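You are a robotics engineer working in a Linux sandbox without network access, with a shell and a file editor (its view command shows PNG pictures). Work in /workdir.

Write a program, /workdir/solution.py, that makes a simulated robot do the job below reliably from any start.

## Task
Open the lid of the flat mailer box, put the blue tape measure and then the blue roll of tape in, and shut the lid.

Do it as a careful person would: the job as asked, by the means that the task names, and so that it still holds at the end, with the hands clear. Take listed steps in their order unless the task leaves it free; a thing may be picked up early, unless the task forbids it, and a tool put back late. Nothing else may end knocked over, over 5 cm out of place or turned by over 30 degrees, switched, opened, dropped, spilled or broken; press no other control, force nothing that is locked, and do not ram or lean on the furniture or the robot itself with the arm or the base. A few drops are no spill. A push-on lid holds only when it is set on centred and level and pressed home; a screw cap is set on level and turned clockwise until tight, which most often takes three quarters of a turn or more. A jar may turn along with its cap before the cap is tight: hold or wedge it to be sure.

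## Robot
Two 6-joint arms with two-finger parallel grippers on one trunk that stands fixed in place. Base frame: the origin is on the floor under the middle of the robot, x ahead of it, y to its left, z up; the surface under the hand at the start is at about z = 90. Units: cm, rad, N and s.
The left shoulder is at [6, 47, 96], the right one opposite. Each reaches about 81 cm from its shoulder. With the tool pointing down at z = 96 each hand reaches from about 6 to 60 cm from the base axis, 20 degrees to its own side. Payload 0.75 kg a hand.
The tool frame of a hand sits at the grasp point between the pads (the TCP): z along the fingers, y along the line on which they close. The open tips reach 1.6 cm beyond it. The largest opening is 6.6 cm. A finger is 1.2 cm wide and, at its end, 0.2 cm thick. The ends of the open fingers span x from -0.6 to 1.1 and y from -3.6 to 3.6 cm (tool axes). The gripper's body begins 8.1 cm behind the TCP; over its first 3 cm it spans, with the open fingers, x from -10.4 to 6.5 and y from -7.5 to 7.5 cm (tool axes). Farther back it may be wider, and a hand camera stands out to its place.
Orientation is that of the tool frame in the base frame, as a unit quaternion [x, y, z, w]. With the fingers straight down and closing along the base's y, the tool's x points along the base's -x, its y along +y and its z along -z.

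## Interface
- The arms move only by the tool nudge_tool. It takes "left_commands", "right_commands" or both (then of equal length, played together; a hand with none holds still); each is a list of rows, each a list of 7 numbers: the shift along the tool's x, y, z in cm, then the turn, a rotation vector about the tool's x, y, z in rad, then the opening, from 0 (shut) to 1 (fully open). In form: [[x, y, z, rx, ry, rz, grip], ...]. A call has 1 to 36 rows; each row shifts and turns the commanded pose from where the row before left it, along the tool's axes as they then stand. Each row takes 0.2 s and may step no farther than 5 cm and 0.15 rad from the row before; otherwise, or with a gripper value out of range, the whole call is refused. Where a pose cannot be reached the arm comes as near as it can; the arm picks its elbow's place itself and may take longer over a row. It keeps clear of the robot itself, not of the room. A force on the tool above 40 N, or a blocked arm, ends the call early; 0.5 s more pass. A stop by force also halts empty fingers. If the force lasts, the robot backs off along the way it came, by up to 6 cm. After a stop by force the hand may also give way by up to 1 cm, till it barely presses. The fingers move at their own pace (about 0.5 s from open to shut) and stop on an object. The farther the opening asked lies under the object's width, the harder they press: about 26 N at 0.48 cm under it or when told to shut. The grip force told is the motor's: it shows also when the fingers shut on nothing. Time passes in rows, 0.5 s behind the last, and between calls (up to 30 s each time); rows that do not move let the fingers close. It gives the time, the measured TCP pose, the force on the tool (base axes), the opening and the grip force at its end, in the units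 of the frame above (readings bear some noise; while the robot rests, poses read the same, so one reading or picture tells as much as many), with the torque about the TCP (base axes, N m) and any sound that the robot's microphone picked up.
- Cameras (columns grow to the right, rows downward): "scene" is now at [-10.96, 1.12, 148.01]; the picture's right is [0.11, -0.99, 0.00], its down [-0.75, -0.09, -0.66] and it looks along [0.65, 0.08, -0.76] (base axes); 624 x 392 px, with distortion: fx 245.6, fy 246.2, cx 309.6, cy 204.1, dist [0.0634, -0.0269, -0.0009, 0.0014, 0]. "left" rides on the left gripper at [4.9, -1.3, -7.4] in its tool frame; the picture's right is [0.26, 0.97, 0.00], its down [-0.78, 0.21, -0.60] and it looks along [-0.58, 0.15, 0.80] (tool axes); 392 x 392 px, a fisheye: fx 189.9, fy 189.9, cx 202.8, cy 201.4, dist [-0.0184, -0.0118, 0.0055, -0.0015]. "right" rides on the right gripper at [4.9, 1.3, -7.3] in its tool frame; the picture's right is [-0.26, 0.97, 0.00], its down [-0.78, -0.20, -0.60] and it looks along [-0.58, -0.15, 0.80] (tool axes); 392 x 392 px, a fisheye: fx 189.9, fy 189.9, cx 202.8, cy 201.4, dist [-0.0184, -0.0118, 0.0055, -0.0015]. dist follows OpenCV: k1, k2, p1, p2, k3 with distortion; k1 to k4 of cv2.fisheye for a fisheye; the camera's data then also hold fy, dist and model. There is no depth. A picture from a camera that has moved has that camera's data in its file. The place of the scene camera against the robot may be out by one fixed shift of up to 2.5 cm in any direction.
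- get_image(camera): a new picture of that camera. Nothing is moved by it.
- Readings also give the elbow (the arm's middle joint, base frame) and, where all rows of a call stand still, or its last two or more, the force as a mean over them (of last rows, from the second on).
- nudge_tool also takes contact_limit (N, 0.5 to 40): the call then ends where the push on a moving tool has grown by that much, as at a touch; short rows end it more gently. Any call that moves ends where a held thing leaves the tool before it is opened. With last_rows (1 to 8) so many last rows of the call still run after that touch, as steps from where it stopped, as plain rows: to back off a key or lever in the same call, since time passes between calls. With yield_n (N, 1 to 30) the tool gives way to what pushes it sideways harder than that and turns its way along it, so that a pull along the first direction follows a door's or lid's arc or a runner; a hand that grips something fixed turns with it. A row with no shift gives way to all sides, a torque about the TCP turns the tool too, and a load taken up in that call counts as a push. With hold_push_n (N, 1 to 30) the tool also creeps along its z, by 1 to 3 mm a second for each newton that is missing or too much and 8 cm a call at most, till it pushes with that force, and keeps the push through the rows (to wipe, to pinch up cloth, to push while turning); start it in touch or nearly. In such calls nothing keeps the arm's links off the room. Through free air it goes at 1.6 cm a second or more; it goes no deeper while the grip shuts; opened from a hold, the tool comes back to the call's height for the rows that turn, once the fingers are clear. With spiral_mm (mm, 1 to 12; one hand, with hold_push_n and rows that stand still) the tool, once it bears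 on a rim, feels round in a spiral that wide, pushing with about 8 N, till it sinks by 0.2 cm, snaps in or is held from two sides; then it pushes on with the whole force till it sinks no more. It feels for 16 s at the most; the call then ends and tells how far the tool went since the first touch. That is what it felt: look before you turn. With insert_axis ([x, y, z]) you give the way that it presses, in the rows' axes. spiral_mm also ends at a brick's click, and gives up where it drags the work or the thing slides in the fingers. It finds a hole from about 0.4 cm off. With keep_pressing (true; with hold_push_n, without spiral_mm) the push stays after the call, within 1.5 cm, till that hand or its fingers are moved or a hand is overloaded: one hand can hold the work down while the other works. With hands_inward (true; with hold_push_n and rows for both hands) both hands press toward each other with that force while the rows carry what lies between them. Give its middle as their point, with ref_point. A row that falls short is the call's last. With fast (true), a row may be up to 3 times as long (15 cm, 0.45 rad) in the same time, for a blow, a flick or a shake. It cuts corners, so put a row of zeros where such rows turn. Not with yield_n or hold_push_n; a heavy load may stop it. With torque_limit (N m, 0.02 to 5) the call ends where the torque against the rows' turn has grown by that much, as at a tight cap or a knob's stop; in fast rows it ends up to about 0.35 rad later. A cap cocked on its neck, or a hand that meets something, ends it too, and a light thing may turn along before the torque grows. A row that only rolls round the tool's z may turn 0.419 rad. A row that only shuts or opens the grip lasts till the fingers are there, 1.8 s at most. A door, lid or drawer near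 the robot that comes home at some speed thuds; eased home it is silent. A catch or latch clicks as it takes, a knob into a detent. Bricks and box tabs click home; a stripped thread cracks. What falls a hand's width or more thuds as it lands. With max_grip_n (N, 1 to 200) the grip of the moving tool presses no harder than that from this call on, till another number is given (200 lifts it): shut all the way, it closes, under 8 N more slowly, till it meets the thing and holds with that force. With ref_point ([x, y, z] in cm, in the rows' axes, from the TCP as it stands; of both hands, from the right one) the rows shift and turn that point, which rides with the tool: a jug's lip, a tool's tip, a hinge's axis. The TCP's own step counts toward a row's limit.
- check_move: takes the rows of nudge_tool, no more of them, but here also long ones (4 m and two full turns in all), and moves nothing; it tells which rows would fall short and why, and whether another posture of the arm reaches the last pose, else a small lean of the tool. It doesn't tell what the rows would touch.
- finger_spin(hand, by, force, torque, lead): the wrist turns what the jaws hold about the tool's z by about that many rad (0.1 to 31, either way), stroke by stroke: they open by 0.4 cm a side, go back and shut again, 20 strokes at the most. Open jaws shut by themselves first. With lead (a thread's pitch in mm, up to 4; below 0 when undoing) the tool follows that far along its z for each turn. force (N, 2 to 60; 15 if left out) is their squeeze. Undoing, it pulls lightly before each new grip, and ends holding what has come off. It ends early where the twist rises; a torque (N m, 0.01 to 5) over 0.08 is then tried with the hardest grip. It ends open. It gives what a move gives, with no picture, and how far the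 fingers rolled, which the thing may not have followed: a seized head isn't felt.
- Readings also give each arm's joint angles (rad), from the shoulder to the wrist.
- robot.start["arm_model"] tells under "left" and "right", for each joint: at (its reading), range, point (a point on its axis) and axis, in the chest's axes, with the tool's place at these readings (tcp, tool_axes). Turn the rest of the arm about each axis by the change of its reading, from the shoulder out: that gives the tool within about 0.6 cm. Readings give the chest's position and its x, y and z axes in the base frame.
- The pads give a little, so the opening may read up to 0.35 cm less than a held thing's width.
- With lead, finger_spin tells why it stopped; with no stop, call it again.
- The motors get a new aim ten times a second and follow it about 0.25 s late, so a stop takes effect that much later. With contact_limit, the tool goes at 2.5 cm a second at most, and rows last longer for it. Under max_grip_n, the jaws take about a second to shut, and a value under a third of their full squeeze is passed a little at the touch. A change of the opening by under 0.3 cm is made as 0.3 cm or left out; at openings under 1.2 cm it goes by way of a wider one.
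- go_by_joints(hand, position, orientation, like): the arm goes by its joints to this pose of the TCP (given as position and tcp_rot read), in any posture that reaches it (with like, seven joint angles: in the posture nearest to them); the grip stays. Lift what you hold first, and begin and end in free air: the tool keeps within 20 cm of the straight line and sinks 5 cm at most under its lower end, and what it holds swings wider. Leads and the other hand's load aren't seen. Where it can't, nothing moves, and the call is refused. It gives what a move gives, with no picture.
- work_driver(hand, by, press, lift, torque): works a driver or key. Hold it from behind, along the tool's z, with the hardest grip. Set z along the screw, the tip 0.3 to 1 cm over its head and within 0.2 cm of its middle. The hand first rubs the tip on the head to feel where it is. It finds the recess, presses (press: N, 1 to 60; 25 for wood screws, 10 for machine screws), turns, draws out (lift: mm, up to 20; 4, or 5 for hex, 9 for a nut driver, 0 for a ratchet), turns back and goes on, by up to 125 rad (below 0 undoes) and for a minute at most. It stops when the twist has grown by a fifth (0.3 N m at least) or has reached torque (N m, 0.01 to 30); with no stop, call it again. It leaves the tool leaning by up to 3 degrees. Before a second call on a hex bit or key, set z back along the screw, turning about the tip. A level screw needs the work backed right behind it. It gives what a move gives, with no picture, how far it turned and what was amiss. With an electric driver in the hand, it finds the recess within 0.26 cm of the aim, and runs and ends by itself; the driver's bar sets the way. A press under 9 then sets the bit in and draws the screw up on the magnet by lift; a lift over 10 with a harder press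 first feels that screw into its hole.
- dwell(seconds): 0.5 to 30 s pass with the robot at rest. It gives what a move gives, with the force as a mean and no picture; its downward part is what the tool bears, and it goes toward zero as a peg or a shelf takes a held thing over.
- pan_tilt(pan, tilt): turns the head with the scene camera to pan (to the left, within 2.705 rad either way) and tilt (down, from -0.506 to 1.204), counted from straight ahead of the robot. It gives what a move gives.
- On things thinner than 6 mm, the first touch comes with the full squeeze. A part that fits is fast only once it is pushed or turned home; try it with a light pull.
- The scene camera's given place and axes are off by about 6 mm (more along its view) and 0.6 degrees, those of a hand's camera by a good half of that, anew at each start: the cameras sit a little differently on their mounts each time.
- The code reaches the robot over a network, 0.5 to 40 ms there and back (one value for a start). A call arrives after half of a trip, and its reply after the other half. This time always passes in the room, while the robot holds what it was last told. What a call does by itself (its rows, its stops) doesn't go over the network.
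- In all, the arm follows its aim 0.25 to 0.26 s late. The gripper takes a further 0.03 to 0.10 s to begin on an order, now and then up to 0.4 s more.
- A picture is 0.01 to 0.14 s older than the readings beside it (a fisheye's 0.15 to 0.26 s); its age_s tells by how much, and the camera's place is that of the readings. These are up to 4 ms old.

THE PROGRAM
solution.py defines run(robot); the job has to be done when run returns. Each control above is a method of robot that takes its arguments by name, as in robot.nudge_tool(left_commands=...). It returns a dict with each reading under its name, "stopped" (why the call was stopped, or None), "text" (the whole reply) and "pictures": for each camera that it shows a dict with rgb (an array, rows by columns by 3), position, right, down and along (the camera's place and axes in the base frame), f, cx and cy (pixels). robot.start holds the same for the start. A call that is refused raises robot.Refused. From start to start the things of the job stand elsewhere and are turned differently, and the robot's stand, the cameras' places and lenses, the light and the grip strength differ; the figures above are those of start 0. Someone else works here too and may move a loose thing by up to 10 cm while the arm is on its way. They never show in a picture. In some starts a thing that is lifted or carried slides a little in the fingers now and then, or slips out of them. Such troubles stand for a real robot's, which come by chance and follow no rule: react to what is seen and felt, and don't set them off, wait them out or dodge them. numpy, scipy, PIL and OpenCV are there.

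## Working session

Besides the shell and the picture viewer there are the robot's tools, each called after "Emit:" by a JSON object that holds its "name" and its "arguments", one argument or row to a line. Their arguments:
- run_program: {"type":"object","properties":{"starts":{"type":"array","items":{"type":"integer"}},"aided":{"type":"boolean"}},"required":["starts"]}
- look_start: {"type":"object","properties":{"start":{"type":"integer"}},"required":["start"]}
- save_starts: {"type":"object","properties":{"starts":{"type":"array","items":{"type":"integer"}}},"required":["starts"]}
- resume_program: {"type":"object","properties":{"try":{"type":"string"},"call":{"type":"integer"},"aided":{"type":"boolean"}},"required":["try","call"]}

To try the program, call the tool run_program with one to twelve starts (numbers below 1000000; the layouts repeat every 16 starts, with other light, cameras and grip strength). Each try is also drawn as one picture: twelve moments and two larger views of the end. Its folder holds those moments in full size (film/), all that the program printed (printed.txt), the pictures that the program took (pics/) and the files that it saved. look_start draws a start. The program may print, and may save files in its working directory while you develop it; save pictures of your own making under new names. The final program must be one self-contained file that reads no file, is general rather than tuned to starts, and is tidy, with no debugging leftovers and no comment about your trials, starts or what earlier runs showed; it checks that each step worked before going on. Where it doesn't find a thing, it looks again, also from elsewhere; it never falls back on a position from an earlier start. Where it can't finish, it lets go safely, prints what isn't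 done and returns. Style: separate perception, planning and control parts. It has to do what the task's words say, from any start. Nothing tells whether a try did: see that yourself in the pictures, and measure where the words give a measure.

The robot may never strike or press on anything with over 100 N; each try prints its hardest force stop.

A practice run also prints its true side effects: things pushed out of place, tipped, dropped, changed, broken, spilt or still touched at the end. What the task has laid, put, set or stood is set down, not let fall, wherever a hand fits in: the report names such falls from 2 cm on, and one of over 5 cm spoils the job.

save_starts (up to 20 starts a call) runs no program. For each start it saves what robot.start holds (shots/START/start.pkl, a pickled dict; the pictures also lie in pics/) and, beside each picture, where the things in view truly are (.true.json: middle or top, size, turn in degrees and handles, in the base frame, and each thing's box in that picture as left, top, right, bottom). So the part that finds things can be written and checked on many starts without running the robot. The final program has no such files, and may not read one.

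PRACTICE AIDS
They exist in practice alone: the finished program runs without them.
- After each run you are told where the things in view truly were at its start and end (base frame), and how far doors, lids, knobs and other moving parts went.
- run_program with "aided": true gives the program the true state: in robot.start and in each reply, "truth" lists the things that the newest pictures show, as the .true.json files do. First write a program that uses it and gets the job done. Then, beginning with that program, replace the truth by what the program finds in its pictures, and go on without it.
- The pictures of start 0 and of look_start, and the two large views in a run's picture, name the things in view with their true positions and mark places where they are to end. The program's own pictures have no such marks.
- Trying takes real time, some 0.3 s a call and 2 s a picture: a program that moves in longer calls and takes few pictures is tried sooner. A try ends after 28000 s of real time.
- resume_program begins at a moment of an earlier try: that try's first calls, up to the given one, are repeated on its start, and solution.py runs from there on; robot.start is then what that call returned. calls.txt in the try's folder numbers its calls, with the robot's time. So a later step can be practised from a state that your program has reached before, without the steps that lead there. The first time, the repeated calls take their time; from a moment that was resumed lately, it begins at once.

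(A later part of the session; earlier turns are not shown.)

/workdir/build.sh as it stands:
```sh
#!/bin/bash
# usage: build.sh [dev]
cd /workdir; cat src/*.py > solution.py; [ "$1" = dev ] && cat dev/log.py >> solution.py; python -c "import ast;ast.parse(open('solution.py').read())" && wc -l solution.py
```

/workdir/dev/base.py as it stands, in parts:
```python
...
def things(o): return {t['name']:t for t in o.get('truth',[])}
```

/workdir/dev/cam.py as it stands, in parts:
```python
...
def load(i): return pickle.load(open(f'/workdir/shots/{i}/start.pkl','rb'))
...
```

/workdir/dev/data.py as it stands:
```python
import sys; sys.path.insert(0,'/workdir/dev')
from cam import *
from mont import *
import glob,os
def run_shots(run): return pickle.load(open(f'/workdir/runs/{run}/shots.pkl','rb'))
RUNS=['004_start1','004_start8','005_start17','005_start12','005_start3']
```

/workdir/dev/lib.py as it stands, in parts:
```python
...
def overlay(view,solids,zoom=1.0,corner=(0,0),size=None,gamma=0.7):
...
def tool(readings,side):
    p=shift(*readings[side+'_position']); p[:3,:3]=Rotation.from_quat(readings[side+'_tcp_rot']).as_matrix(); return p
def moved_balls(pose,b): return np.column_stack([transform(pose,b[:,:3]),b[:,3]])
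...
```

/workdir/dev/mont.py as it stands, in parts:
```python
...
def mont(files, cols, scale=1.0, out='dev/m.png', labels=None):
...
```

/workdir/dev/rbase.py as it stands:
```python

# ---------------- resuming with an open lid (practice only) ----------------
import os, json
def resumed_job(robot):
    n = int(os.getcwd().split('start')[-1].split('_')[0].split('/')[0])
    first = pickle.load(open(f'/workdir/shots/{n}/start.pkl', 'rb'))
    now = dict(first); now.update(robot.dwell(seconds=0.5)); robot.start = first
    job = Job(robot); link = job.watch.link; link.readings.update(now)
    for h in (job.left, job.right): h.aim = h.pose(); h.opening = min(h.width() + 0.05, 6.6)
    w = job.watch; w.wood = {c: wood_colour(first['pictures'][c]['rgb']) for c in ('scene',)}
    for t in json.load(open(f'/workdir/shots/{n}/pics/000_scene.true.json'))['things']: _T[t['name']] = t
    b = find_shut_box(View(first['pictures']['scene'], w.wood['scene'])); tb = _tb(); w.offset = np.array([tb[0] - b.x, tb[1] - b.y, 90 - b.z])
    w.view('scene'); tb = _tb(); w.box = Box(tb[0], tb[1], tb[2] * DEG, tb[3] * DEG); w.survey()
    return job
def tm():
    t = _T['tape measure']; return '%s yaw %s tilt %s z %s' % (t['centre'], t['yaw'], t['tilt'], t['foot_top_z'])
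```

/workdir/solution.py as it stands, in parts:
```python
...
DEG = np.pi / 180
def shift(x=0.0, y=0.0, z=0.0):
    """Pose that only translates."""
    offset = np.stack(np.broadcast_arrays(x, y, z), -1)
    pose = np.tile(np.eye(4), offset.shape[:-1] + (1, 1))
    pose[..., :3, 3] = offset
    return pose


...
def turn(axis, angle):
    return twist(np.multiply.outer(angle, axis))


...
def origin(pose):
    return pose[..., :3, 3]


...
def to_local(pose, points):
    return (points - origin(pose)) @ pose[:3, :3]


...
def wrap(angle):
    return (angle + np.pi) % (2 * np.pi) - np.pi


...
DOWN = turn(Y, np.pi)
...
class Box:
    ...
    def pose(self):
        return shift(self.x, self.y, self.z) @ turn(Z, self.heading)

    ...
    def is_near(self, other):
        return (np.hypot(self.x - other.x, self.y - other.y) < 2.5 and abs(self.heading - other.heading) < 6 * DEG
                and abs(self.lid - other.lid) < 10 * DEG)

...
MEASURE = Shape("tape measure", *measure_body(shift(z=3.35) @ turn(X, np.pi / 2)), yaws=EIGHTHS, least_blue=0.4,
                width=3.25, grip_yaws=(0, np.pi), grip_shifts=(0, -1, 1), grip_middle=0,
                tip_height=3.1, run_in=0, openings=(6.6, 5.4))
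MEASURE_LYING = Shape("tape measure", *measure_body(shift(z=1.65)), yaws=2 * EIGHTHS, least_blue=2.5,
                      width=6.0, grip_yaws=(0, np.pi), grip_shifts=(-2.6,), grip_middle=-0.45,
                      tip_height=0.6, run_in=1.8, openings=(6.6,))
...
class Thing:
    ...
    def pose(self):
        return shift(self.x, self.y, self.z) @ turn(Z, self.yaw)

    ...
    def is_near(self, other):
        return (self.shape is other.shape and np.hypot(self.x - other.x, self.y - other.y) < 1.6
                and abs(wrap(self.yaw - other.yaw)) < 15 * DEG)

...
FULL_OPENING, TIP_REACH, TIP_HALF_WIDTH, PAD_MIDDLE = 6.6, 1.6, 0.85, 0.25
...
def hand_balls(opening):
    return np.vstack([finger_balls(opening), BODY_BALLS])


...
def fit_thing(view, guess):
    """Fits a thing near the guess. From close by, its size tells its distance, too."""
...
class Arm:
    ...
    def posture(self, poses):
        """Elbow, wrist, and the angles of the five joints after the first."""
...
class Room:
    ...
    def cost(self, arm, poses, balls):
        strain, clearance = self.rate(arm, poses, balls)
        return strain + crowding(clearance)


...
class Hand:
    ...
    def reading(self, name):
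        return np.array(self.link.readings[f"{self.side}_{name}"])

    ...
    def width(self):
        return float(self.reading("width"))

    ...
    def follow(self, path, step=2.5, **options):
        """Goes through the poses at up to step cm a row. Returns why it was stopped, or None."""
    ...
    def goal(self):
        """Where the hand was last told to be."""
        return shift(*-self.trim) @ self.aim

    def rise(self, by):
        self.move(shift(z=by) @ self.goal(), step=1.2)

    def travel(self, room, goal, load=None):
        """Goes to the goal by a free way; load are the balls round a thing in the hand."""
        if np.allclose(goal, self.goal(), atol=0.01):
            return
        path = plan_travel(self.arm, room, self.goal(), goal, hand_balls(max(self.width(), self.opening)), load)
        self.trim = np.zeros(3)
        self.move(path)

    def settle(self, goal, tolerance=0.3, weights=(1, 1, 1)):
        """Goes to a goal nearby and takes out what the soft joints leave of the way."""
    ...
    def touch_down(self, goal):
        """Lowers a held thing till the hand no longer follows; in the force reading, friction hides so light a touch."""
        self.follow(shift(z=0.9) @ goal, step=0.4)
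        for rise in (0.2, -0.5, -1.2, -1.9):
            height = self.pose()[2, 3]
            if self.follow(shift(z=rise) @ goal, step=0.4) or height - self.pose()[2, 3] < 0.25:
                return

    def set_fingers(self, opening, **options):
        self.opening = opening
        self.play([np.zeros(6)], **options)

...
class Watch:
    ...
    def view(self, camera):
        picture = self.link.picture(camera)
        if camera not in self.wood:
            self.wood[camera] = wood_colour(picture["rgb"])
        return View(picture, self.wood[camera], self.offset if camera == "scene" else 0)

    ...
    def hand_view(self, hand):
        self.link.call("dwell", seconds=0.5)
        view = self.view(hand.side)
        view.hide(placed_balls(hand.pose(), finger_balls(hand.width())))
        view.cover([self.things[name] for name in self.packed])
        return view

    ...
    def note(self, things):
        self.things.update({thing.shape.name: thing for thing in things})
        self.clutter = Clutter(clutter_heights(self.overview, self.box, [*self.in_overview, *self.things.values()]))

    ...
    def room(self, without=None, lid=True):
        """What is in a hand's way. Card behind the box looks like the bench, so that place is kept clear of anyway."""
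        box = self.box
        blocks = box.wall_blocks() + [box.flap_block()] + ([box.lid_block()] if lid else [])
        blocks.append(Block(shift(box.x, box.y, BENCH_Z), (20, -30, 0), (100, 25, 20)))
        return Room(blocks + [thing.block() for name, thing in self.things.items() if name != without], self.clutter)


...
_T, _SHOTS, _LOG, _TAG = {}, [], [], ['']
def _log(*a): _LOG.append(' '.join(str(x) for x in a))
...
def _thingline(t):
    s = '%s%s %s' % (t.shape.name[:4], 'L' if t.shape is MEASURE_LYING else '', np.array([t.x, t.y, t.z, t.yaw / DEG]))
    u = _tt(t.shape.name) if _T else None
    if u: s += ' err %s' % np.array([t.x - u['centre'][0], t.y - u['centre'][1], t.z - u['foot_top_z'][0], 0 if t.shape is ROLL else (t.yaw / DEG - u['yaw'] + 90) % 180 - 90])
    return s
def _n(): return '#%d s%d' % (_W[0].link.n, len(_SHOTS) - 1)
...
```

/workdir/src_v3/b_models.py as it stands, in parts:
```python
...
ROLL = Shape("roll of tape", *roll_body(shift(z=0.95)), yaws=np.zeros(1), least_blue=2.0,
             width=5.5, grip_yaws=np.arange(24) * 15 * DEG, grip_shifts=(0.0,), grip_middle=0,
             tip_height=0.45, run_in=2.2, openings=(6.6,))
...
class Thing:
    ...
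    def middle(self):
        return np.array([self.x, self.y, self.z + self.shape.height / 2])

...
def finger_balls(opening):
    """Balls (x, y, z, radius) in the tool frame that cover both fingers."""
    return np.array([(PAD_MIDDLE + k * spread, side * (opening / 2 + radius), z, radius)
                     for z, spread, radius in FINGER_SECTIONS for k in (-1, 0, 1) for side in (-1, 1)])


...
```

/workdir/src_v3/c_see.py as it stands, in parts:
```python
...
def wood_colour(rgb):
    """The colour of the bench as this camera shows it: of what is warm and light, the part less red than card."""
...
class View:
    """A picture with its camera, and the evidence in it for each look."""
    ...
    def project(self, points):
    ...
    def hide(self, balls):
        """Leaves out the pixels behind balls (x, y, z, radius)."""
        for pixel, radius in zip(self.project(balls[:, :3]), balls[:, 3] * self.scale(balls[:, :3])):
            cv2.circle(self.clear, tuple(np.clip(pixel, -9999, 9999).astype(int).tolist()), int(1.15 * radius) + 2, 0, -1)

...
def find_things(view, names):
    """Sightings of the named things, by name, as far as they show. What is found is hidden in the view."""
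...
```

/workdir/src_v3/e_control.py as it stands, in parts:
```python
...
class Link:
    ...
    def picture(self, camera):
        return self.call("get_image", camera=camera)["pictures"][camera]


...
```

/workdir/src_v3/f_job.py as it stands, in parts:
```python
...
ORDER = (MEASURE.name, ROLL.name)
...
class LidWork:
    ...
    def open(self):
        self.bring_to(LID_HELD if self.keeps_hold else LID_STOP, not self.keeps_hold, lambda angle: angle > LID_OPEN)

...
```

```bash
cd /workdir && cat > dev/x2.py <<'E'
def hook(th, side, x0, yb, zb, roll, lean):
    """base-side fingertip at (x0, yb, zb) in the measure's frame"""
    yaw = 0 if side < 0 else np.pi
    return (th.pose() @ shift(side * x0, yb, zb) @ turn(X, roll * DEG) @ shift(y=3.3) @ turn(Z, yaw)
            @ shift(z=0.6 * np.cos(lean) + 0.3 * abs(np.sin(lean))) @ turn(Y, -lean) @ DOWN @ shift(-PAD_MIDDLE, 0, 0.6 - TIP_REACH))
def look(w, h, th):
    v = w.hand_view(h); t = _T['tape measure']
    yaw = min((t['yaw'] * DEG + k * np.pi for k in (0, 1)), key=lambda y: abs(wrap(y - th.yaw)))
    r = fit_thing(v, Thing(replace(MEASURE_LYING, yaws=np.array([-0.05, 0, 0.05])), t['centre'][0], t['centre'][1], yaw)).thing
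    r = replace(r, shape=MEASURE_LYING); w.note([r]); _log(_n(), 'look', _thingline(r)); return r
TRIALS = [(1.8, 0), (1.3, 0), (0.8, 0), (1.8, 20), (1.3, 20), (2.2, 0)]
def _run(robot):
    job = resumed_job(robot); w, h = job.watch, job.left
    th = w.things[MEASURE.name]
    for x0, lean in TRIALS:
        lean *= DEG
        if _T['tape measure']['tilt'] < 45: break
        side = min((-1, 1), key=lambda s: w.room(without=MEASURE.name).cost(h.arm, hook(th, s, x0, -4.3, 2, 20, lean)[None], hand_balls(6.6))[0] + 0.2 * h.arm.posture(hook(th, s, x0, -4.3, 2, 20, lean))[2][4] ** 2)
        P = lambda *a: hook(th, side, x0, *a, lean)
        _log('--- x0', x0, 'lean', lean / DEG, 'side', side)
        for _ in range(2):
            old = th
            h.travel(w.room(), P(-3.35, 9, 0)); th = look(w, h, th)
            h.settle(P(-3.35, 5, 0)); th = look(w, h, th)
            if th.is_near(old): break
        def rep(tag, pose):
            w.view('left'); _log('  ', tag, 'hand err', to_local(th.pose(), origin(h.pose())) - to_local(th.pose(), origin(pose)), 'F', h.reading('force'), 'w', h.width(), '|', tm())
        h.settle(P(-4.3, 4.2, 20), 0.25); rep('over', P(-4.3, 4.2, 20))
        h.settle(P(-4.3, 1.9, 20), 0.25); rep('beside', P(-4.3, 1.9, 20))
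        h.follow(P(-2.7, 1.9, 20), step=0.5); rep('pushed', P(-2.7, 1.9, 20))
        h.follow([P(-2.5, 2.2, 12), P(-2.3, 2.2, 6), P(-2.1, 2.1, 0), P(-2.1, 1.0, 0)], step=0.4); rep('in', P(-2.1, 1.0, 0))
        h.set_fingers(0, max_grip_n=22); rep('shut', P(-2.1, 1.0, 0))
        g = h.goal()
        why = h.follow(shift(z=5) @ g, step=1.2); rep('lifted %s' % why, shift(z=5) @ g)
        if h.width() > 5:
            h.follow([shift(-3, 3, 5) @ g, shift(3, -3, 5) @ g, shift(z=5) @ g]); rep('shaken', shift(z=5) @ g)
            back = shift(*(np.array([35, 31, 0]) - origin(g) * (1, 1, 0))) @ g
            h.follow(shift(z=3) @ back); h.touch_down(back); rep('down', back)
        h.set_fingers(6.6); h.rise(8); rep('left', h.goal())
        t = _T['tape measure']; th = replace(th, x=t['centre'][0], y=t['centre'][1])
E
./build.sh dev; cat dev/rbase.py dev/x2.py >> solution.py
```

```text
1654 solution.py
```

Emit:
{"name": "resume_program", "arguments": {
  "try": "027_start308",
  "call": 47,
  "aided": true
}}

```text
start 308: the program crashed; ended at 225 s after 110 calls; force stops 2, the hardest at 42 N; side effects: tape measure is still touched; picture: runs/030_start308/film.png
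truly, at the start (base frame, cm): white-lined mailer box lid middle [39.0, -13.3, 99.0], turned to -0.0 degrees (shut 0.0, open 150.0); tape measure middle [29.8, 31.4, 93.3], turned -51.0 degrees; white-lined mailer box middle [39.0, -13.3, 94.4], turned -90.0 degrees; insulating tape roll middle [37.4, 18.8, 90.9], turned 80.0 degrees; cable reel fourth socket flap middle [56.8, 59.4, 106.4], turned to 0.0 degrees (shut 0.0, open 95.0); white-lined mailer box end flap middle [50.6, -36.5, 94.6], turned to 43.0 degrees (shut 0.0, open 120.0); cable reel first socket flap middle [60.4, 55.3, 109.6], turned to 0.0 degrees (shut 0.0, open 95.0); staple gun lever middle [54.8, 30.6, 103.2], turned to -0.0 degrees (shut 0.0, open 22.0); cable reel third socket flap middle [58.8, 57.0, 100.9], turned to -0.0 degrees (shut 0.0, open 95.0); cable reel second socket flap middle [62.5, 53.0, 104.1], turned to -0.0 degrees (shut 0.0, open 95.0); staple gun middle [54.5, 28.6, 96.1], turned -99.0 degrees; tape gun middle [42.6, -74.9, 93.3], turned -86.0 degrees; tape gun tape roll middle [49.8, -68.8, 92.8], turned to 0.1 degrees (shut 0.0, open 360.0); order box long front flap middle [60.4, -25.0, 104.6], turned to 108.0 degrees (shut 0.0, open 190.0); cable reel drum middle [65.4, 61.3, 105.2], turned to 0.0 degrees (shut 0.0, open 360.0); tape gun middle [63.8, -53.6, 93.3], turned -112.0 degrees
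truly, at the end (base frame, cm): white-lined mailer box lid middle [55.9, -13.1, 113.3], turned to 98.8 degrees (shut 0.0, open 150.0); tape measure middle [42.3, 29.1, 91.6], turned -86.0 degrees; white-lined mailer box middle [39.2, -13.2, 94.4], turned -90.0 degrees; insulating tape roll middle [37.4, 18.8, 90.9], turned 80.0 degrees; staple gun middle [54.5, 28.6, 96.1], turned -99.0 degrees; staple gun lever middle [54.8, 30.6, 103.2], turned to -0.0 degrees (shut 0.0, open 22.0); order box long front flap middle [60.4, -25.0, 104.6], turned to 108.0 degrees (shut 0.0, open 190.0); staple gun magazine slider middle [52.9, 18.4, 91.6], slid to 0.0 (shut 0.0, open 9.0); order box short right flap middle [70.0, -37.7, 104.2], turned to 102.0 degrees (shut 0.0, open 190.0); order box long back flap middle [79.6, -25.0, 104.6], turned to 108.0 degrees (shut 0.0, open 190.0); order box short left flap middle [70.0, -12.3, 104.2], turned to 102.0 degrees (shut 0.0, open 190.0); white-lined mailer box end flap middle [51.0, -36.4, 94.6], turned to 43.0 degrees (shut 0.0, open 120.0); order box middle [70.0, -25.0, 95.3], turned -90.0 degrees; cable reel second socket flap middle [62.5, 53.0, 104.1], turned to -0.0 degrees (shut 0.0, open 95.0); cable reel third socket flap middle [58.8, 57.0, 100.9], turned to -0.0 degrees (shut 0.0, open 95.0); cable reel first socket flap middle [60.4, 55.3, 109.6], turned to 0.0 degrees (shut 0.0, open 95.0)
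truly, parts that move: white-lined mailer box lid turns from 0 (shut) to 150 (open) degrees: -0 at the start, -0 to 98.8 on the way, 98.8 at the end; cable reel fourth socket flap turns from 0 (shut) to 95 (open) degrees: 0 at the start, 0 to 0 on the way, 0 at the end; white-lined mailer box end flap turns from 0 (shut) to 120 (open) degrees: 43 at the start, 43 to 43 on the way, 43 at the end; cable reel first socket flap turns from 0 (shut) to 95 (open) degrees: 0 at the start, 0 to 0 on the way, 0 at the end; staple gun lever turns from 0 (shut) to 22 (open) degrees: -0 at the start, -0 to -0 on the way, -0 at the end; cable reel third socket flap turns from 0 (shut) to 95 (open) degrees: -0 at the start, -0 to -0 on the way, -0 at the end; cable reel second socket flap turns from 0 (shut) to 95 (open) degrees: -0 at the start, -0 to -0 on the way, -0 at the end; tape gun tape roll turns from 0 (shut) to 360 (open) degrees: 0.1 at the start, 0.1 to 0.1 on the way, 0.1 at the end
Traceback (most recent call last):
  File "solution.py", line 1651, in run
    try: _run(robot)
         ~~~~^^^^^^^
  File "solution.py", line 1699, in _run
    h.settle(P(-4.3, 1.9, 20), 0.25); rep('beside', P(-4.3, 1.9, 20))
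    ~~~~~~~~^^^^^^^^^^^^^^^^^^^^^^^^
  File "solution.py", line 1226, in settle
    self.move(goal, step=1.5)
    ~~~~~~~~~^^^^^^^^^^^^^^^^
  File "solution.py", line 1201, in move
    raise Trouble(f"the {self.side} hand was stopped: {why}")
<run_path>.Trouble: the left hand was stopped: stopped in row 2 (left hand): the force on the tool passed its limit at 42 N (the readings are from after the stop); the commanded pose is now the measured one
```

```bash
cd /workdir && r=$(ls -d runs/* | tail -1); cat $r/log.txt | sed 's/  */ /g' | grep -v fingers
```

```text
#2 s1 survey tapeL [ 37.1 32.5 90. -58.7] err [0.8 0.6 0. 7.3] roll [38. 19. 90. 0.] err [0.6 0.2 0. 0. ]
--- x0 1.8 lean 0.0 side -1
#5 s2 look tapeL [ 36.8 32.1 89.6 -65.6] err [ 0.5 0.2 -0.4 0.4]
#9 s3 look tapeL [ 29.3 25.3 90. -59.6] err [-0.9 -0.1 0. 5.4]
#12 s4 look tapeL [ 30.7 25.3 89.6 -64.5] err [ 0.5 -0.1 -0.4 0.5]
#16 s5 look tapeL [ 30.6 25.3 89.6 -66.9] err [ 0.4 -0.1 -0.4 -1.9]
 over hand err [-0.1 -0. -0.1] F [ 0.6 1.3 -10.3] w 6.6 | [30.2, 25.4, 91.6] yaw -65.0 tilt 90 z [90.0, 93.2]
 beside hand err [-0. 0. 0.] F [ 0. -3.2 7.9] w 6.6 | [30.2, 25.4, 91.6] yaw -65.0 tilt 90 z [90.0, 93.2]
 pushed hand err [-0.4 -0.1 -0.3] F [-7.9 8.8 0.1] w 6.6 | [31.2, 25.6, 91.6] yaw -73.0 tilt 90 z [90.0, 93.2]
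 in hand err [-0.1 -0. -0.1] F [-2.5 1.4 6.1] w 6.6 | [31.8, 25.6, 91.6] yaw -74.0 tilt 90 z [90.0, 93.2]
 shut hand err [ 0. 0. -0.1] F [-3.3 1.9 5.9] w 5.95 | [32.1, 25.6, 91.6] yaw -75.0 tilt 90 z [90.0, 93.2]
 lifted None hand err [-0.4 -0.1 -1.7] F [ 0.7 -1.6 -13.9] w 5.95 | [31.8, 25.9, 94.8] yaw -75.0 tilt 92 z [93.0, 96.7]
 shaken hand err [ 0.1 0. -1.2] F [ 12.2 -10.8 -0.2] w 5.95 | [32.1, 25.5, 95.3] yaw -75.0 tilt 91 z [93.6, 97.1]
#39 s12 touch_down [ 0.4 -0. -0.1] aim [ 0. 0. -1.2] [ 3.4 -2. 31.7]
 down hand err [ 0.2 0.3 -0.1] F [ 3.4 -2. 31.7] w 5.95 | [36.3, 29.2, 91.6] yaw -75.0 tilt 90 z [90.0, 93.2]
 left hand err [-0.3 -0.1 -1.6] F [ 0.7 -0.1 -10.6] w 6.6 | [36.3, 29.2, 91.6] yaw -75.0 tilt 90 z [90.0, 93.2]
--- x0 1.3 lean 0.0 side -1
#46 s15 look tapeL [ 36.8 29.3 89.6 -76.9] err [ 0.5 0.1 -0.4 -1.9]
#50 s16 look tapeL [ 36.8 29.2 89.6 -75.8] err [ 0.5 -0. -0.4 -0.8]
 over hand err [-0.1 -0.1 -0.1] F [ 0.1 0.7 -11. ] w 6.6 | [36.3, 29.2, 91.6] yaw -75.0 tilt 90 z [90.0, 93.2]
 beside hand err [ 0. -0. 0.] F [ 0.7 -2.5 7.7] w 6.6 | [36.3, 29.2, 91.6] yaw -75.0 tilt 90 z [90.0, 93.2]
 pushed hand err [-0.3 -0.3 -0.3] F [-13. 6.3 0.8] w 6.6 | [37.2, 29.5, 91.6] yaw -76.0 tilt 90 z [90.0, 93.2]
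 #61 STOP stopped in row 9 (left hand): the force on the tool passed its limit at 40 N (the readings are from after the stop); the commanded pose is now the measured one 
 in hand err [-0.1 0.8 2.4] F [ 1.6 -2.3 3.4] w 6.6 | [38.8, 29.5, 92.5] yaw -79.0 tilt 106 z [89.6, 95.4]
 shut hand err [0.1 0.7 2.9] F [-2.9 -0.6 9.7] w 4.8 | [39.5, 29.4, 92.6] yaw -79.0 tilt 107 z [89.6, 95.5]
 lifted None hand err [-0.1 -0.1 -1.2] F [ 0.4 1.4 -10. ] w 0.2 | [39.7, 29.6, 91.6] yaw -86.0 tilt 90 z [90.0, 93.2]
 left hand err [ 0. 0.1 -1.2] F [ 0.6 -0.2 -8.9] w 6.6 | [39.7, 29.6, 91.6] yaw -86.0 tilt 90 z [90.0, 93.2]
--- x0 0.8 lean 0.0 side -1
#72 s24 look tapeL [ 40.3 29.7 89.6 -86.3] err [ 0.6 0.1 -0.4 -0.3]
#76 s25 look tapeL [ 40.1 29.6 89.7 -85.4] err [ 0.4 -0. -0.3 0.6]
 over hand err [-0.1 -0. -0.1] F [-0.9 1.2 -8.8] w 6.6 | [39.6, 29.6, 91.6] yaw -86.0 tilt 90 z [90.0, 93.2]
 beside hand err [0.1 0. 0. ] F [ 1.5 -0.6 8. ] w 6.6 | [39.6, 29.6, 91.6] yaw -86.0 tilt 90 z [90.0, 93.2]
 pushed hand err [-0.2 -0.5 -0.4] F [-13.6 6.3 0. ] w 6.6 | [40.3, 29.6, 91.6] yaw -87.0 tilt 90 z [90.0, 93.2]
 in hand err [-0. 0.4 2.3] F [-8.6 5.2 32. ] w 6.6 | [41.8, 29.5, 92.3] yaw -89.0 tilt 104 z [89.8, 94.9]
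 shut hand err [-0. 0.5 2.3] F [-10.3 6.7 30.8] w 6.55 | [41.9, 29.5, 92.4] yaw -89.0 tilt 104 z [89.8, 94.9]
 lifted None hand err [-0.2 -0.3 -1.3] F [-6.2 3.9 -8. ] w 3.27 | [41.7, 29.5, 91.6] yaw -93.0 tilt 90 z [90.0, 93.2]
 left hand err [ 0. -0.1 -2. ] F [-0.6 -0.6 -9.6] w 6.55 | [41.7, 29.5, 91.6] yaw -93.0 tilt 90 z [90.0, 93.2]
--- x0 1.8 lean 20.0 side -1
#98 s33 look tapeL [ 42.2 29.7 89.6 -96.3] err [ 0.5 0.2 -0.4 -3.3]
#102 s34 look tapeL [ 42.1 29.5 89.5 -96.5] err [ 0.4 -0. -0.5 -3.5]
 over hand err [ 0.1 -0.5 -0.5] F [-0.4 -0.3 -9.6] w 6.55 | [41.2, 29.6, 91.6] yaw -88.0 tilt 90 z [90.0, 93.2]
 #109 STOP stopped in row 2 (left hand): the force on the tool passed its limit at 42 N (the readings are from after the stop); the commanded pose is now the measured one 
cpu 14
```

```bash
cd /workdir/dev && cat > wedge.py <<'E'
import numpy as np, itertools, sys
def sdf(p, button):
    x, y = p[...,0], p[...,1]
    r=0.3
    # D: upper half disc, lower box
    q=np.stack([np.abs(x)-(3.5-r), -(y+3.35-r)],-1)
    lower=np.hypot(np.maximum(q[...,0],0),np.maximum(q[...,1],0))+np.minimum(np.maximum(q[...,0],q[...,1]),0)-r
    d=np.where(y>-0.2,np.hypot(x,y+0.2)-3.5,lower)
    a=np.radians(42); t=np.array([np.cos(a),np.sin(a)]); n=np.array([-np.sin(a),np.cos(a)])
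    u=np.abs(x*t[0]+(y+0.2)*t[1])-0.55; v=np.abs(x*n[0]+(y+0.2)*n[1]-3.2)-0.55
    b=np.hypot(np.maximum(u,0),np.maximum(v,0))+np.minimum(np.maximum(u,v),0)-0.2
    return np.where(button[:,None],np.minimum(d,b),d)
def rot(a,p): c,s=np.cos(a)[:,None],np.sin(a)[:,None]; return np.stack([c*p[...,0]-s*p[...,1],s*p[...,0]+c*p[...,1]],-1)
def sim(psi,mid,along,run,side_push,ex,ey,eyaw,mu,button,hw=0.8):
    N=len(psi); yaw=psi+eyaw
    base=np.array([(hw,0),(0,0),(-hw,0),(hw,0.3),(hw,0.6)])
    def pts(t,w):   # t: 0..1 along the run
        c=np.stack([ex,mid+ey],-1)[:,None]+rot(yaw,np.stack([along-run*(1-t),-side_push*(1-t)],-1)[:,None])
        loc=np.concatenate([np.stack([np.broadcast_to(base[:,0],(N,5)),s*(w[:,None]/2+base[:,1])],-1) for s in(-1,1)],1)
        return c+rot(yaw,loc)
    pos=np.zeros((N,2)); th=np.zeros(N); w=np.full(N,6.6); com=np.array([0,-0.3])
    start_clear=sdf(pts(0,w),button).min(1)
    k=60.; F=1.3; c=2.3; tang=np.zeros((N,10)); prev=None
    n1,n2=700,900
    for i in range(n1+n2):
        P=pts(min(i/n1,1),w); L=rot(-th,P-pos[:,None]-com)+com
        d=sdf(L,button); e=1e-3
        n=np.stack([sdf(L+(e,0),button)-d,sdf(L+(0,e),button)-d],-1); n/=np.linalg.norm(n,axis=-1,keepdims=True)+1e-12
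        t=np.stack([-n[...,1],n[...,0]],-1); fn=k*np.maximum(-d,0)
        if prev is not None: tang+=k*np.sum((L-prev)*t,-1)
        prev=L; tang=np.clip(tang,-mu[:,None]*fn,mu[:,None]*fn)
        f=-n*fn[...,None]+t*tang[...,None]; r=L-com
        tot=f.sum(1); tq=(r[...,0]*f[...,1]-r[...,1]*f[...,0]).sum(1)
        m=np.sqrt((tot**2).sum(1)+(tq/c)**2); g=np.maximum(m-F,0)/(m+1e-9)/(k*7)
        pos+=rot(th,(tot*g[:,None])[:,None])[:,0]; th+=tq/c**2*g
        grip=np.abs(rot(th-yaw,f)[...,1]).sum(1)/2
        if i>n1: w-=np.clip((22-grip)*0.0006,-0.003,0.003)
    return (w>4.9)&(grip>18)&(start_clear>0), w, start_clear, np.linalg.norm(pos,axis=1)
if __name__=='__main__':
    rng=np.random.default_rng(0); M=60
    ex,ey,eyaw=rng.normal(0,0.35,M),rng.normal(0,0.35,M),rng.normal(0,np.radians(5),M)
    designs=eval(sys.argv[1])
    rows=[]
    for mu in eval(sys.argv[2]):
      for button in (False,True):
        D=np.repeat(np.array(designs,float),M,0); n=len(designs)
        ok,w,cl,mv=sim(np.radians(D[:,0]),D[:,1],D[:,2],D[:,3],D[:,4],np.tile(ex,n),np.tile(ey,n),np.tile(eyaw,n),np.full(n*M,mu),np.full(n*M,button))
        rows.append(ok.reshape(n,M).mean(1))
        if not button: W=np.array([np.percentile(a[o],[5,95]) if o.any() else [0,0] for a,o in zip(w.reshape(n,M),ok.reshape(n,M))]); C=(cl>0).reshape(n,M).mean(1); MV=mv.reshape(n,M).mean(1)
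    R=np.array(rows).T
    for i in np.argsort(-R.mean(1))[:25].tolist()+[0]: print(designs[i],R[i].round(2),'w',W[i].round(1),'clear %.2f moved %.1f'%(C[i],MV[i]))
E
time python wedge.py "[(0,-0.45,-2.6,1.8,0)]+[(p,m,a,4.6+a,0) for p in (0,10,20,30) for m in (-1.2,-0.8,-0.4) for a in (-2,-1,0)]" "(0.7,1.2)"
```

```text
(20, -0.4, 0, 4.6, 0) [0.98 0.98 1.   1.  ] w [6.  6.1] clear 1.00 moved 1.5
(10, -0.8, 0, 4.6, 0) [0.97 0.97 0.98 0.98] w [5.9 6. ] clear 1.00 moved 1.7
(10, -0.4, 0, 4.6, 0) [0.97 0.97 0.98 0.98] w [6.  6.2] clear 0.98 moved 1.4
(20, -0.4, -1, 3.5999999999999996, 0) [0.97 0.97 0.98 0.98] w [5.6 6.1] clear 1.00 moved 0.7
(10, -0.4, -1, 3.5999999999999996, 0) [0.95 0.95 0.98 0.97] w [5.4 6.2] clear 0.98 moved 0.7
(0, -0.8, 0, 4.6, 0) [0.97 0.95 0.97 0.93] w [5.6 6.1] clear 1.00 moved 1.7
(0, -1.2, 0, 4.6, 0) [0.95 0.93 0.95 0.93] w [5.3 6. ] clear 1.00 moved 2.1
(30, -0.4, 0, 4.6, 0) [0.9  0.9  0.98 0.98] w [6.  6.1] clear 1.00 moved 1.7
(20, -0.8, 0, 4.6, 0) [0.9  0.9  0.97 0.97] w [6. 6.] clear 1.00 moved 1.7
(10, -0.8, -1, 3.5999999999999996, 0) [0.92 0.9  0.92 0.9 ] w [5.1 6. ] clear 1.00 moved 1.2
(30, -0.4, -1, 3.5999999999999996, 0) [0.85 0.85 0.97 0.97] w [5.7 6. ] clear 1.00 moved 0.8
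(10, -1.2, 0, 4.6, 0) [0.85 0.85 0.93 0.93] w [5.2 6. ] clear 1.00 moved 2.1
(20, -0.8, -1, 3.5999999999999996, 0) [0.82 0.82 0.88 0.88] w [5.1 6. ] clear 1.00 moved 1.1
(0, -0.8, -1, 3.5999999999999996, 0) [0.92 0.75 0.92 0.75] w [5.2 6. ] clear 1.00 moved 1.3
(30, -0.8, 0, 4.6, 0) [0.62 0.62 0.98 0.98] w [5.5 6. ] clear 1.00 moved 1.8
(20, -1.2, 0, 4.6, 0) [0.63 0.63 0.93 0.93] w [5.2 6. ] clear 1.00 moved 2.0
(0, -0.4, 0, 4.6, 0) [0.78 0.77 0.78 0.77] w [6.  6.2] clear 0.98 moved 1.9
(20, -0.4, -2, 2.5999999999999996, 0) [0.83 0.73 0.83 0.67] w [5.  5.8] clear 1.00 moved 0.5
(30, -0.4, -2, 2.5999999999999996, 0) [0.75 0.73 0.8  0.77] w [4.9 5.9] clear 1.00 moved 0.5
(0, -0.4, -1, 3.5999999999999996, 0) [0.77 0.75 0.78 0.75] w [5.4 6.1] clear 0.98 moved 1.2
(10, -0.4, -2, 2.5999999999999996, 0) [0.87 0.62 0.92 0.6 ] w [5.  5.9] clear 0.98 moved 0.5
(30, -0.8, -1, 3.5999999999999996, 0) [0.6  0.6  0.88 0.88] w [5.1 6. ] clear 1.00 moved 1.1
(0, -0.4, -2, 2.5999999999999996, 0) [0.62 0.62 0.77 0.62] w [5.2 5.9] clear 0.98 moved 0.8
(0, -1.2, -1, 3.5999999999999996, 0) [0.68 0.48 0.78 0.45] w [4.9 5.8] clear 1.00 moved 1.8
(30, -1.2, 0, 4.6, 0) [0.28 0.28 0.87 0.87] w [4.9 6. ] clear 1.00 moved 2.0
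(0, -0.45, -2.6, 1.8, 0) [0.1  0.33 0.73 0.55] w [5.1 5.7] clear 0.95 moved 0.6
real	1m16.103s
user	1m10.879s
sys	0m3.070s
```

```bash
cd /workdir/dev && cat lib.py t_look.py | head -70; cat ../runs/027_start308/pics/108_left.json | tr -d ' \n' | cut -c1-600
```

```text
import sys; sys.path.insert(0,'/workdir/dev')
import glob
_src=''.join(open(f).read() for f in sorted(glob.glob('/workdir/src/*.py')))
exec(compile(_src,'all','exec'))
from data import load,truth,run_shots,RUNS,mont,pickle
np.set_printoptions(precision=2, suppress=True, linewidth=200)
def tdict(T): return T if isinstance(T,dict) else {t['name']:t for t in T}
def tbox(T):
    b=T['white-lined mailer box']; return Box(*b['centre'][:2],(b['yaw']-90)*DEG,T['white-lined mailer box lid']['now']*DEG)
def tthings(T):
    out={}
    for sh,n in((MEASURE,'tape measure'),(ROLL,'insulating tape roll')):
        t=T[n]
        if sh is MEASURE and t['tilt']>60: sh=MEASURE_LYING
        out[sh.name]=Thing(sh,*t['centre'][:2],t['yaw']*DEG,t['foot_top_z'][0])
    return out
def overlay(view,solids,zoom=1.0,corner=(0,0),size=None,gamma=0.7):
    im=view.lens['rgb'][:,:,::-1]; corner=np.array(corner,float)
    size=size or (int(im.shape[1]*zoom),int(im.shape[0]*zoom))
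    im=cv2.warpAffine(np.ascontiguousarray(im),np.column_stack([np.eye(2),-corner])*zoom,size,flags=cv2.INTER_CUBIC)
    im=np.clip((im/255.)**gamma*255,0,255).astype(np.uint8)
    for s in solids:
        c=view.paint(np.zeros(im.shape[:2],np.uint8),s.patches(view.eye),corner,zoom)
        e=(c!=np.roll(c,1,0))|(c!=np.roll(c,1,1)); im[e]=(0,255,0)
    return im
def tool(readings,side):
    p=shift(*readings[side+'_position']); p[:3,:3]=Rotation.from_quat(readings[side+'_tcp_rot']).as_matrix(); return p
def moved_balls(pose,b): return np.column_stack([transform(pose,b[:,:3]),b[:,3]])
def hview(s,wood=None):
    v=View(s['pic'],wood if wood is not None else wood_colour(s['pic']['rgb'])); v.hide(moved_balls(tool(s['readings'],s['cam']),finger_balls(s['readings'][s['cam']+'_width']))); return v
"""look_closely's decision on the benchmark hand views: with the right expectation, and with the thing displaced or of the other shape."""
from lib import *
import multiprocessing as mp
B=pickle.load(open('bench.pkl','rb'))
if len(sys.argv)>1: B=[b for b in B if any(b['run'].startswith(a) for a in sys.argv[1:])]
def decide(b,g):
    class W(Watch):
        def hand_view(s,h):
            v=hview(b,b['wood']); v.cover([s.things[n] for n in s.packed]); return v
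        def note(s,t): pass
    w=W(None,None); w.box=Box(**b['box']); w.things={k:Thing(SHAPES[t[0]],*t[1:]) for k,t in b['true'].items()}
    if b['name']==ROLL.name: w.packed={MEASURE.name}
    try: return w.look_closely(None,g)
    except Trouble: return None
def one(k):
    b=B[k]; t=b['true'][b['name']]; T=Thing(SHAPES[t[0]],*t[1:]); rng=np.random.default_rng(k); a=rng.uniform(0,7); r=rng.uniform(4,10)
    gs=[replace(T,x=T.x+rng.normal()*.6,y=T.y+rng.normal()*.6,yaw=T.yaw+rng.normal()*.1), replace(T,x=T.x+r*np.cos(a),y=T.y+r*np.sin(a))]
    if T.shape is not ROLL: gs.append(replace(gs[0],shape=MEASURE if T.shape is MEASURE_LYING else MEASURE_LYING))
    out=[]
    for j,g in enumerate(gs):
        f=decide(b,g)
        if f is None: out.append(f'{j}:none'); continue
        d=to_local(T.pose(),origin(f.pose())); y=0 if T.shape is ROLL else ((f.yaw-T.yaw)/DEG+90)%180-90
        if f.shape is not T.shape: out.append(f'{j}:shape')
        elif np.abs(d).max()>1.2 or abs(y)>9: out.append(f'{j}:{d} {y:.0f}')
    return out
if __name__=='__main__':
    with mp.Pool(2) as p:
        for b,o in zip(B,p.map(one,range(len(B)))):
            if o: print(b['run'],b['i'],b['name'][:4],'in box' if Box(**b['box']).depth_inside(np.array([*b['true'][b['name']][1:3],90]))>0 else '',o)
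    print(len(B),'views')
{"position":[33.68,35.37,100.31],"right":[0.9947,0.0001,-0.1027],"down":[0.0927,-0.4317,0.8973],"along":[-0.0442,-0.902,-0.4294],"f":189.9,"cx":202.8,"cy":201.4,"fy":189.9,"dist":[-0.0184,-0.0118,0.0055,-0.0015],"model":"fisheye","age_s":0.196}
```

```bash
cd /workdir/dev && cat > t_308.py <<'E'
from lib import *
import json
from PIL import Image
import multiprocessing as mp
def cam(p): 
    m=shift(*p['position']); m[:3,:3]=np.column_stack([p['right'],p['down'],p['along']]); return m
st=pickle.load(open('../shots/308/start.pkl','rb'))
CT=np.linalg.inv(cam(st['pictures']['left']))@tool(st,'left')
def pic(f):
    p=json.load(open(f.replace('.png','.json'))); p['rgb']=np.array(Image.open(f).convert('RGB')); return p
fs=sorted(glob.glob('../runs/027_start308/pics/*_left.png'))[1:]
wood=wood_colour(pic(fs[0])['rgb'])
def one(f):
    p=pic(f); v=View(p,wood); v.hide(moved_balls(cam(p)@CT,finger_balls(6.6)))
    s=fit_thing(v,Thing(MEASURE_LYING,32.5,21.5,0))
    found=find_things(v,list(ORDER))
    m=found.get(MEASURE.name)
    txt='%s  fit %.0f (%.1f) z %.1f | find %s'%(f[-12:],wrap(s.thing.yaw)/DEG,s.score,s.thing.z,m and '%s %.0f (%.1f)'%(m.thing.shape is MEASURE_LYING,wrap(m.thing.yaw)/DEG,m.score))
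    c=v.project(s.thing.middle())-65
    return txt,overlay(v,[s.thing]+[x.thing for k,x in found.items() if k==ROLL.name],2.4,c,(312,312),0.5)
if __name__=='__main__':
    with mp.Pool(2) as P: R=P.map(one,fs[4:])
    for t,_ in R: print(t)
    mont([i for _,i in R],6,1.0,'m0.png')
E
python t_308.py
```

```text
078_left.png  fit -137 (33.3) z 89.8 | find True -70 (38.0)
083_left.png  fit 134 (27.3) z 89.8 | find True -72 (30.2)
100_left.png  fit -100 (41.3) z 89.9 | find True -100 (41.4)
104_left.png  fit -103 (36.7) z 89.4 | find True -104 (37.1)
108_left.png  fit 166 (28.6) z 89.3 | find True 167 (28.4)
112_left.png  fit -98 (40.8) z 89.9 | find True -97 (40.8)
116_left.png  fit -103 (36.9) z 89.5 | find True -105 (37.2)
120_left.png  fit 165 (28.5) z 89.3 | find True 162 (28.6)
129_left.png  fit -100 (40.9) z 89.9 | find True -100 (41.1)
133_left.png  fit -103 (37.7) z 89.5 | find True -104 (37.4)
137_left.png  fit 163 (28.0) z 89.4 | find True 163 (28.3)
141_left.png  fit -100 (40.3) z 89.9 | find True -101 (40.7)
144_left.png  fit -104 (37.4) z 89.4 | find True -101 (36.9)
149_left.png  fit -101 (28.4) z 89.4 | find True -106 (27.8)
166_left.png  fit -120 (41.7) z 90.1 | find True -117 (41.7)
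170_left.png  fit -122 (44.0) z 89.7 | find True -116 (45.4)
174_left.png  fit -118 (39.9) z 89.6 | find True -115 (40.2)
193_left.png  fit 8 (13.6) z 90.3 | find True -88 (37.7)
197_left.png  fit 91 (9.1) z 90.0 | find True -86 (28.9)
216_left.png  fit -119 (33.8) z 89.4 | find True -119 (34.0)
220_left.png  fit -120 (25.0) z 89.6 | find True -119 (25.7)
```

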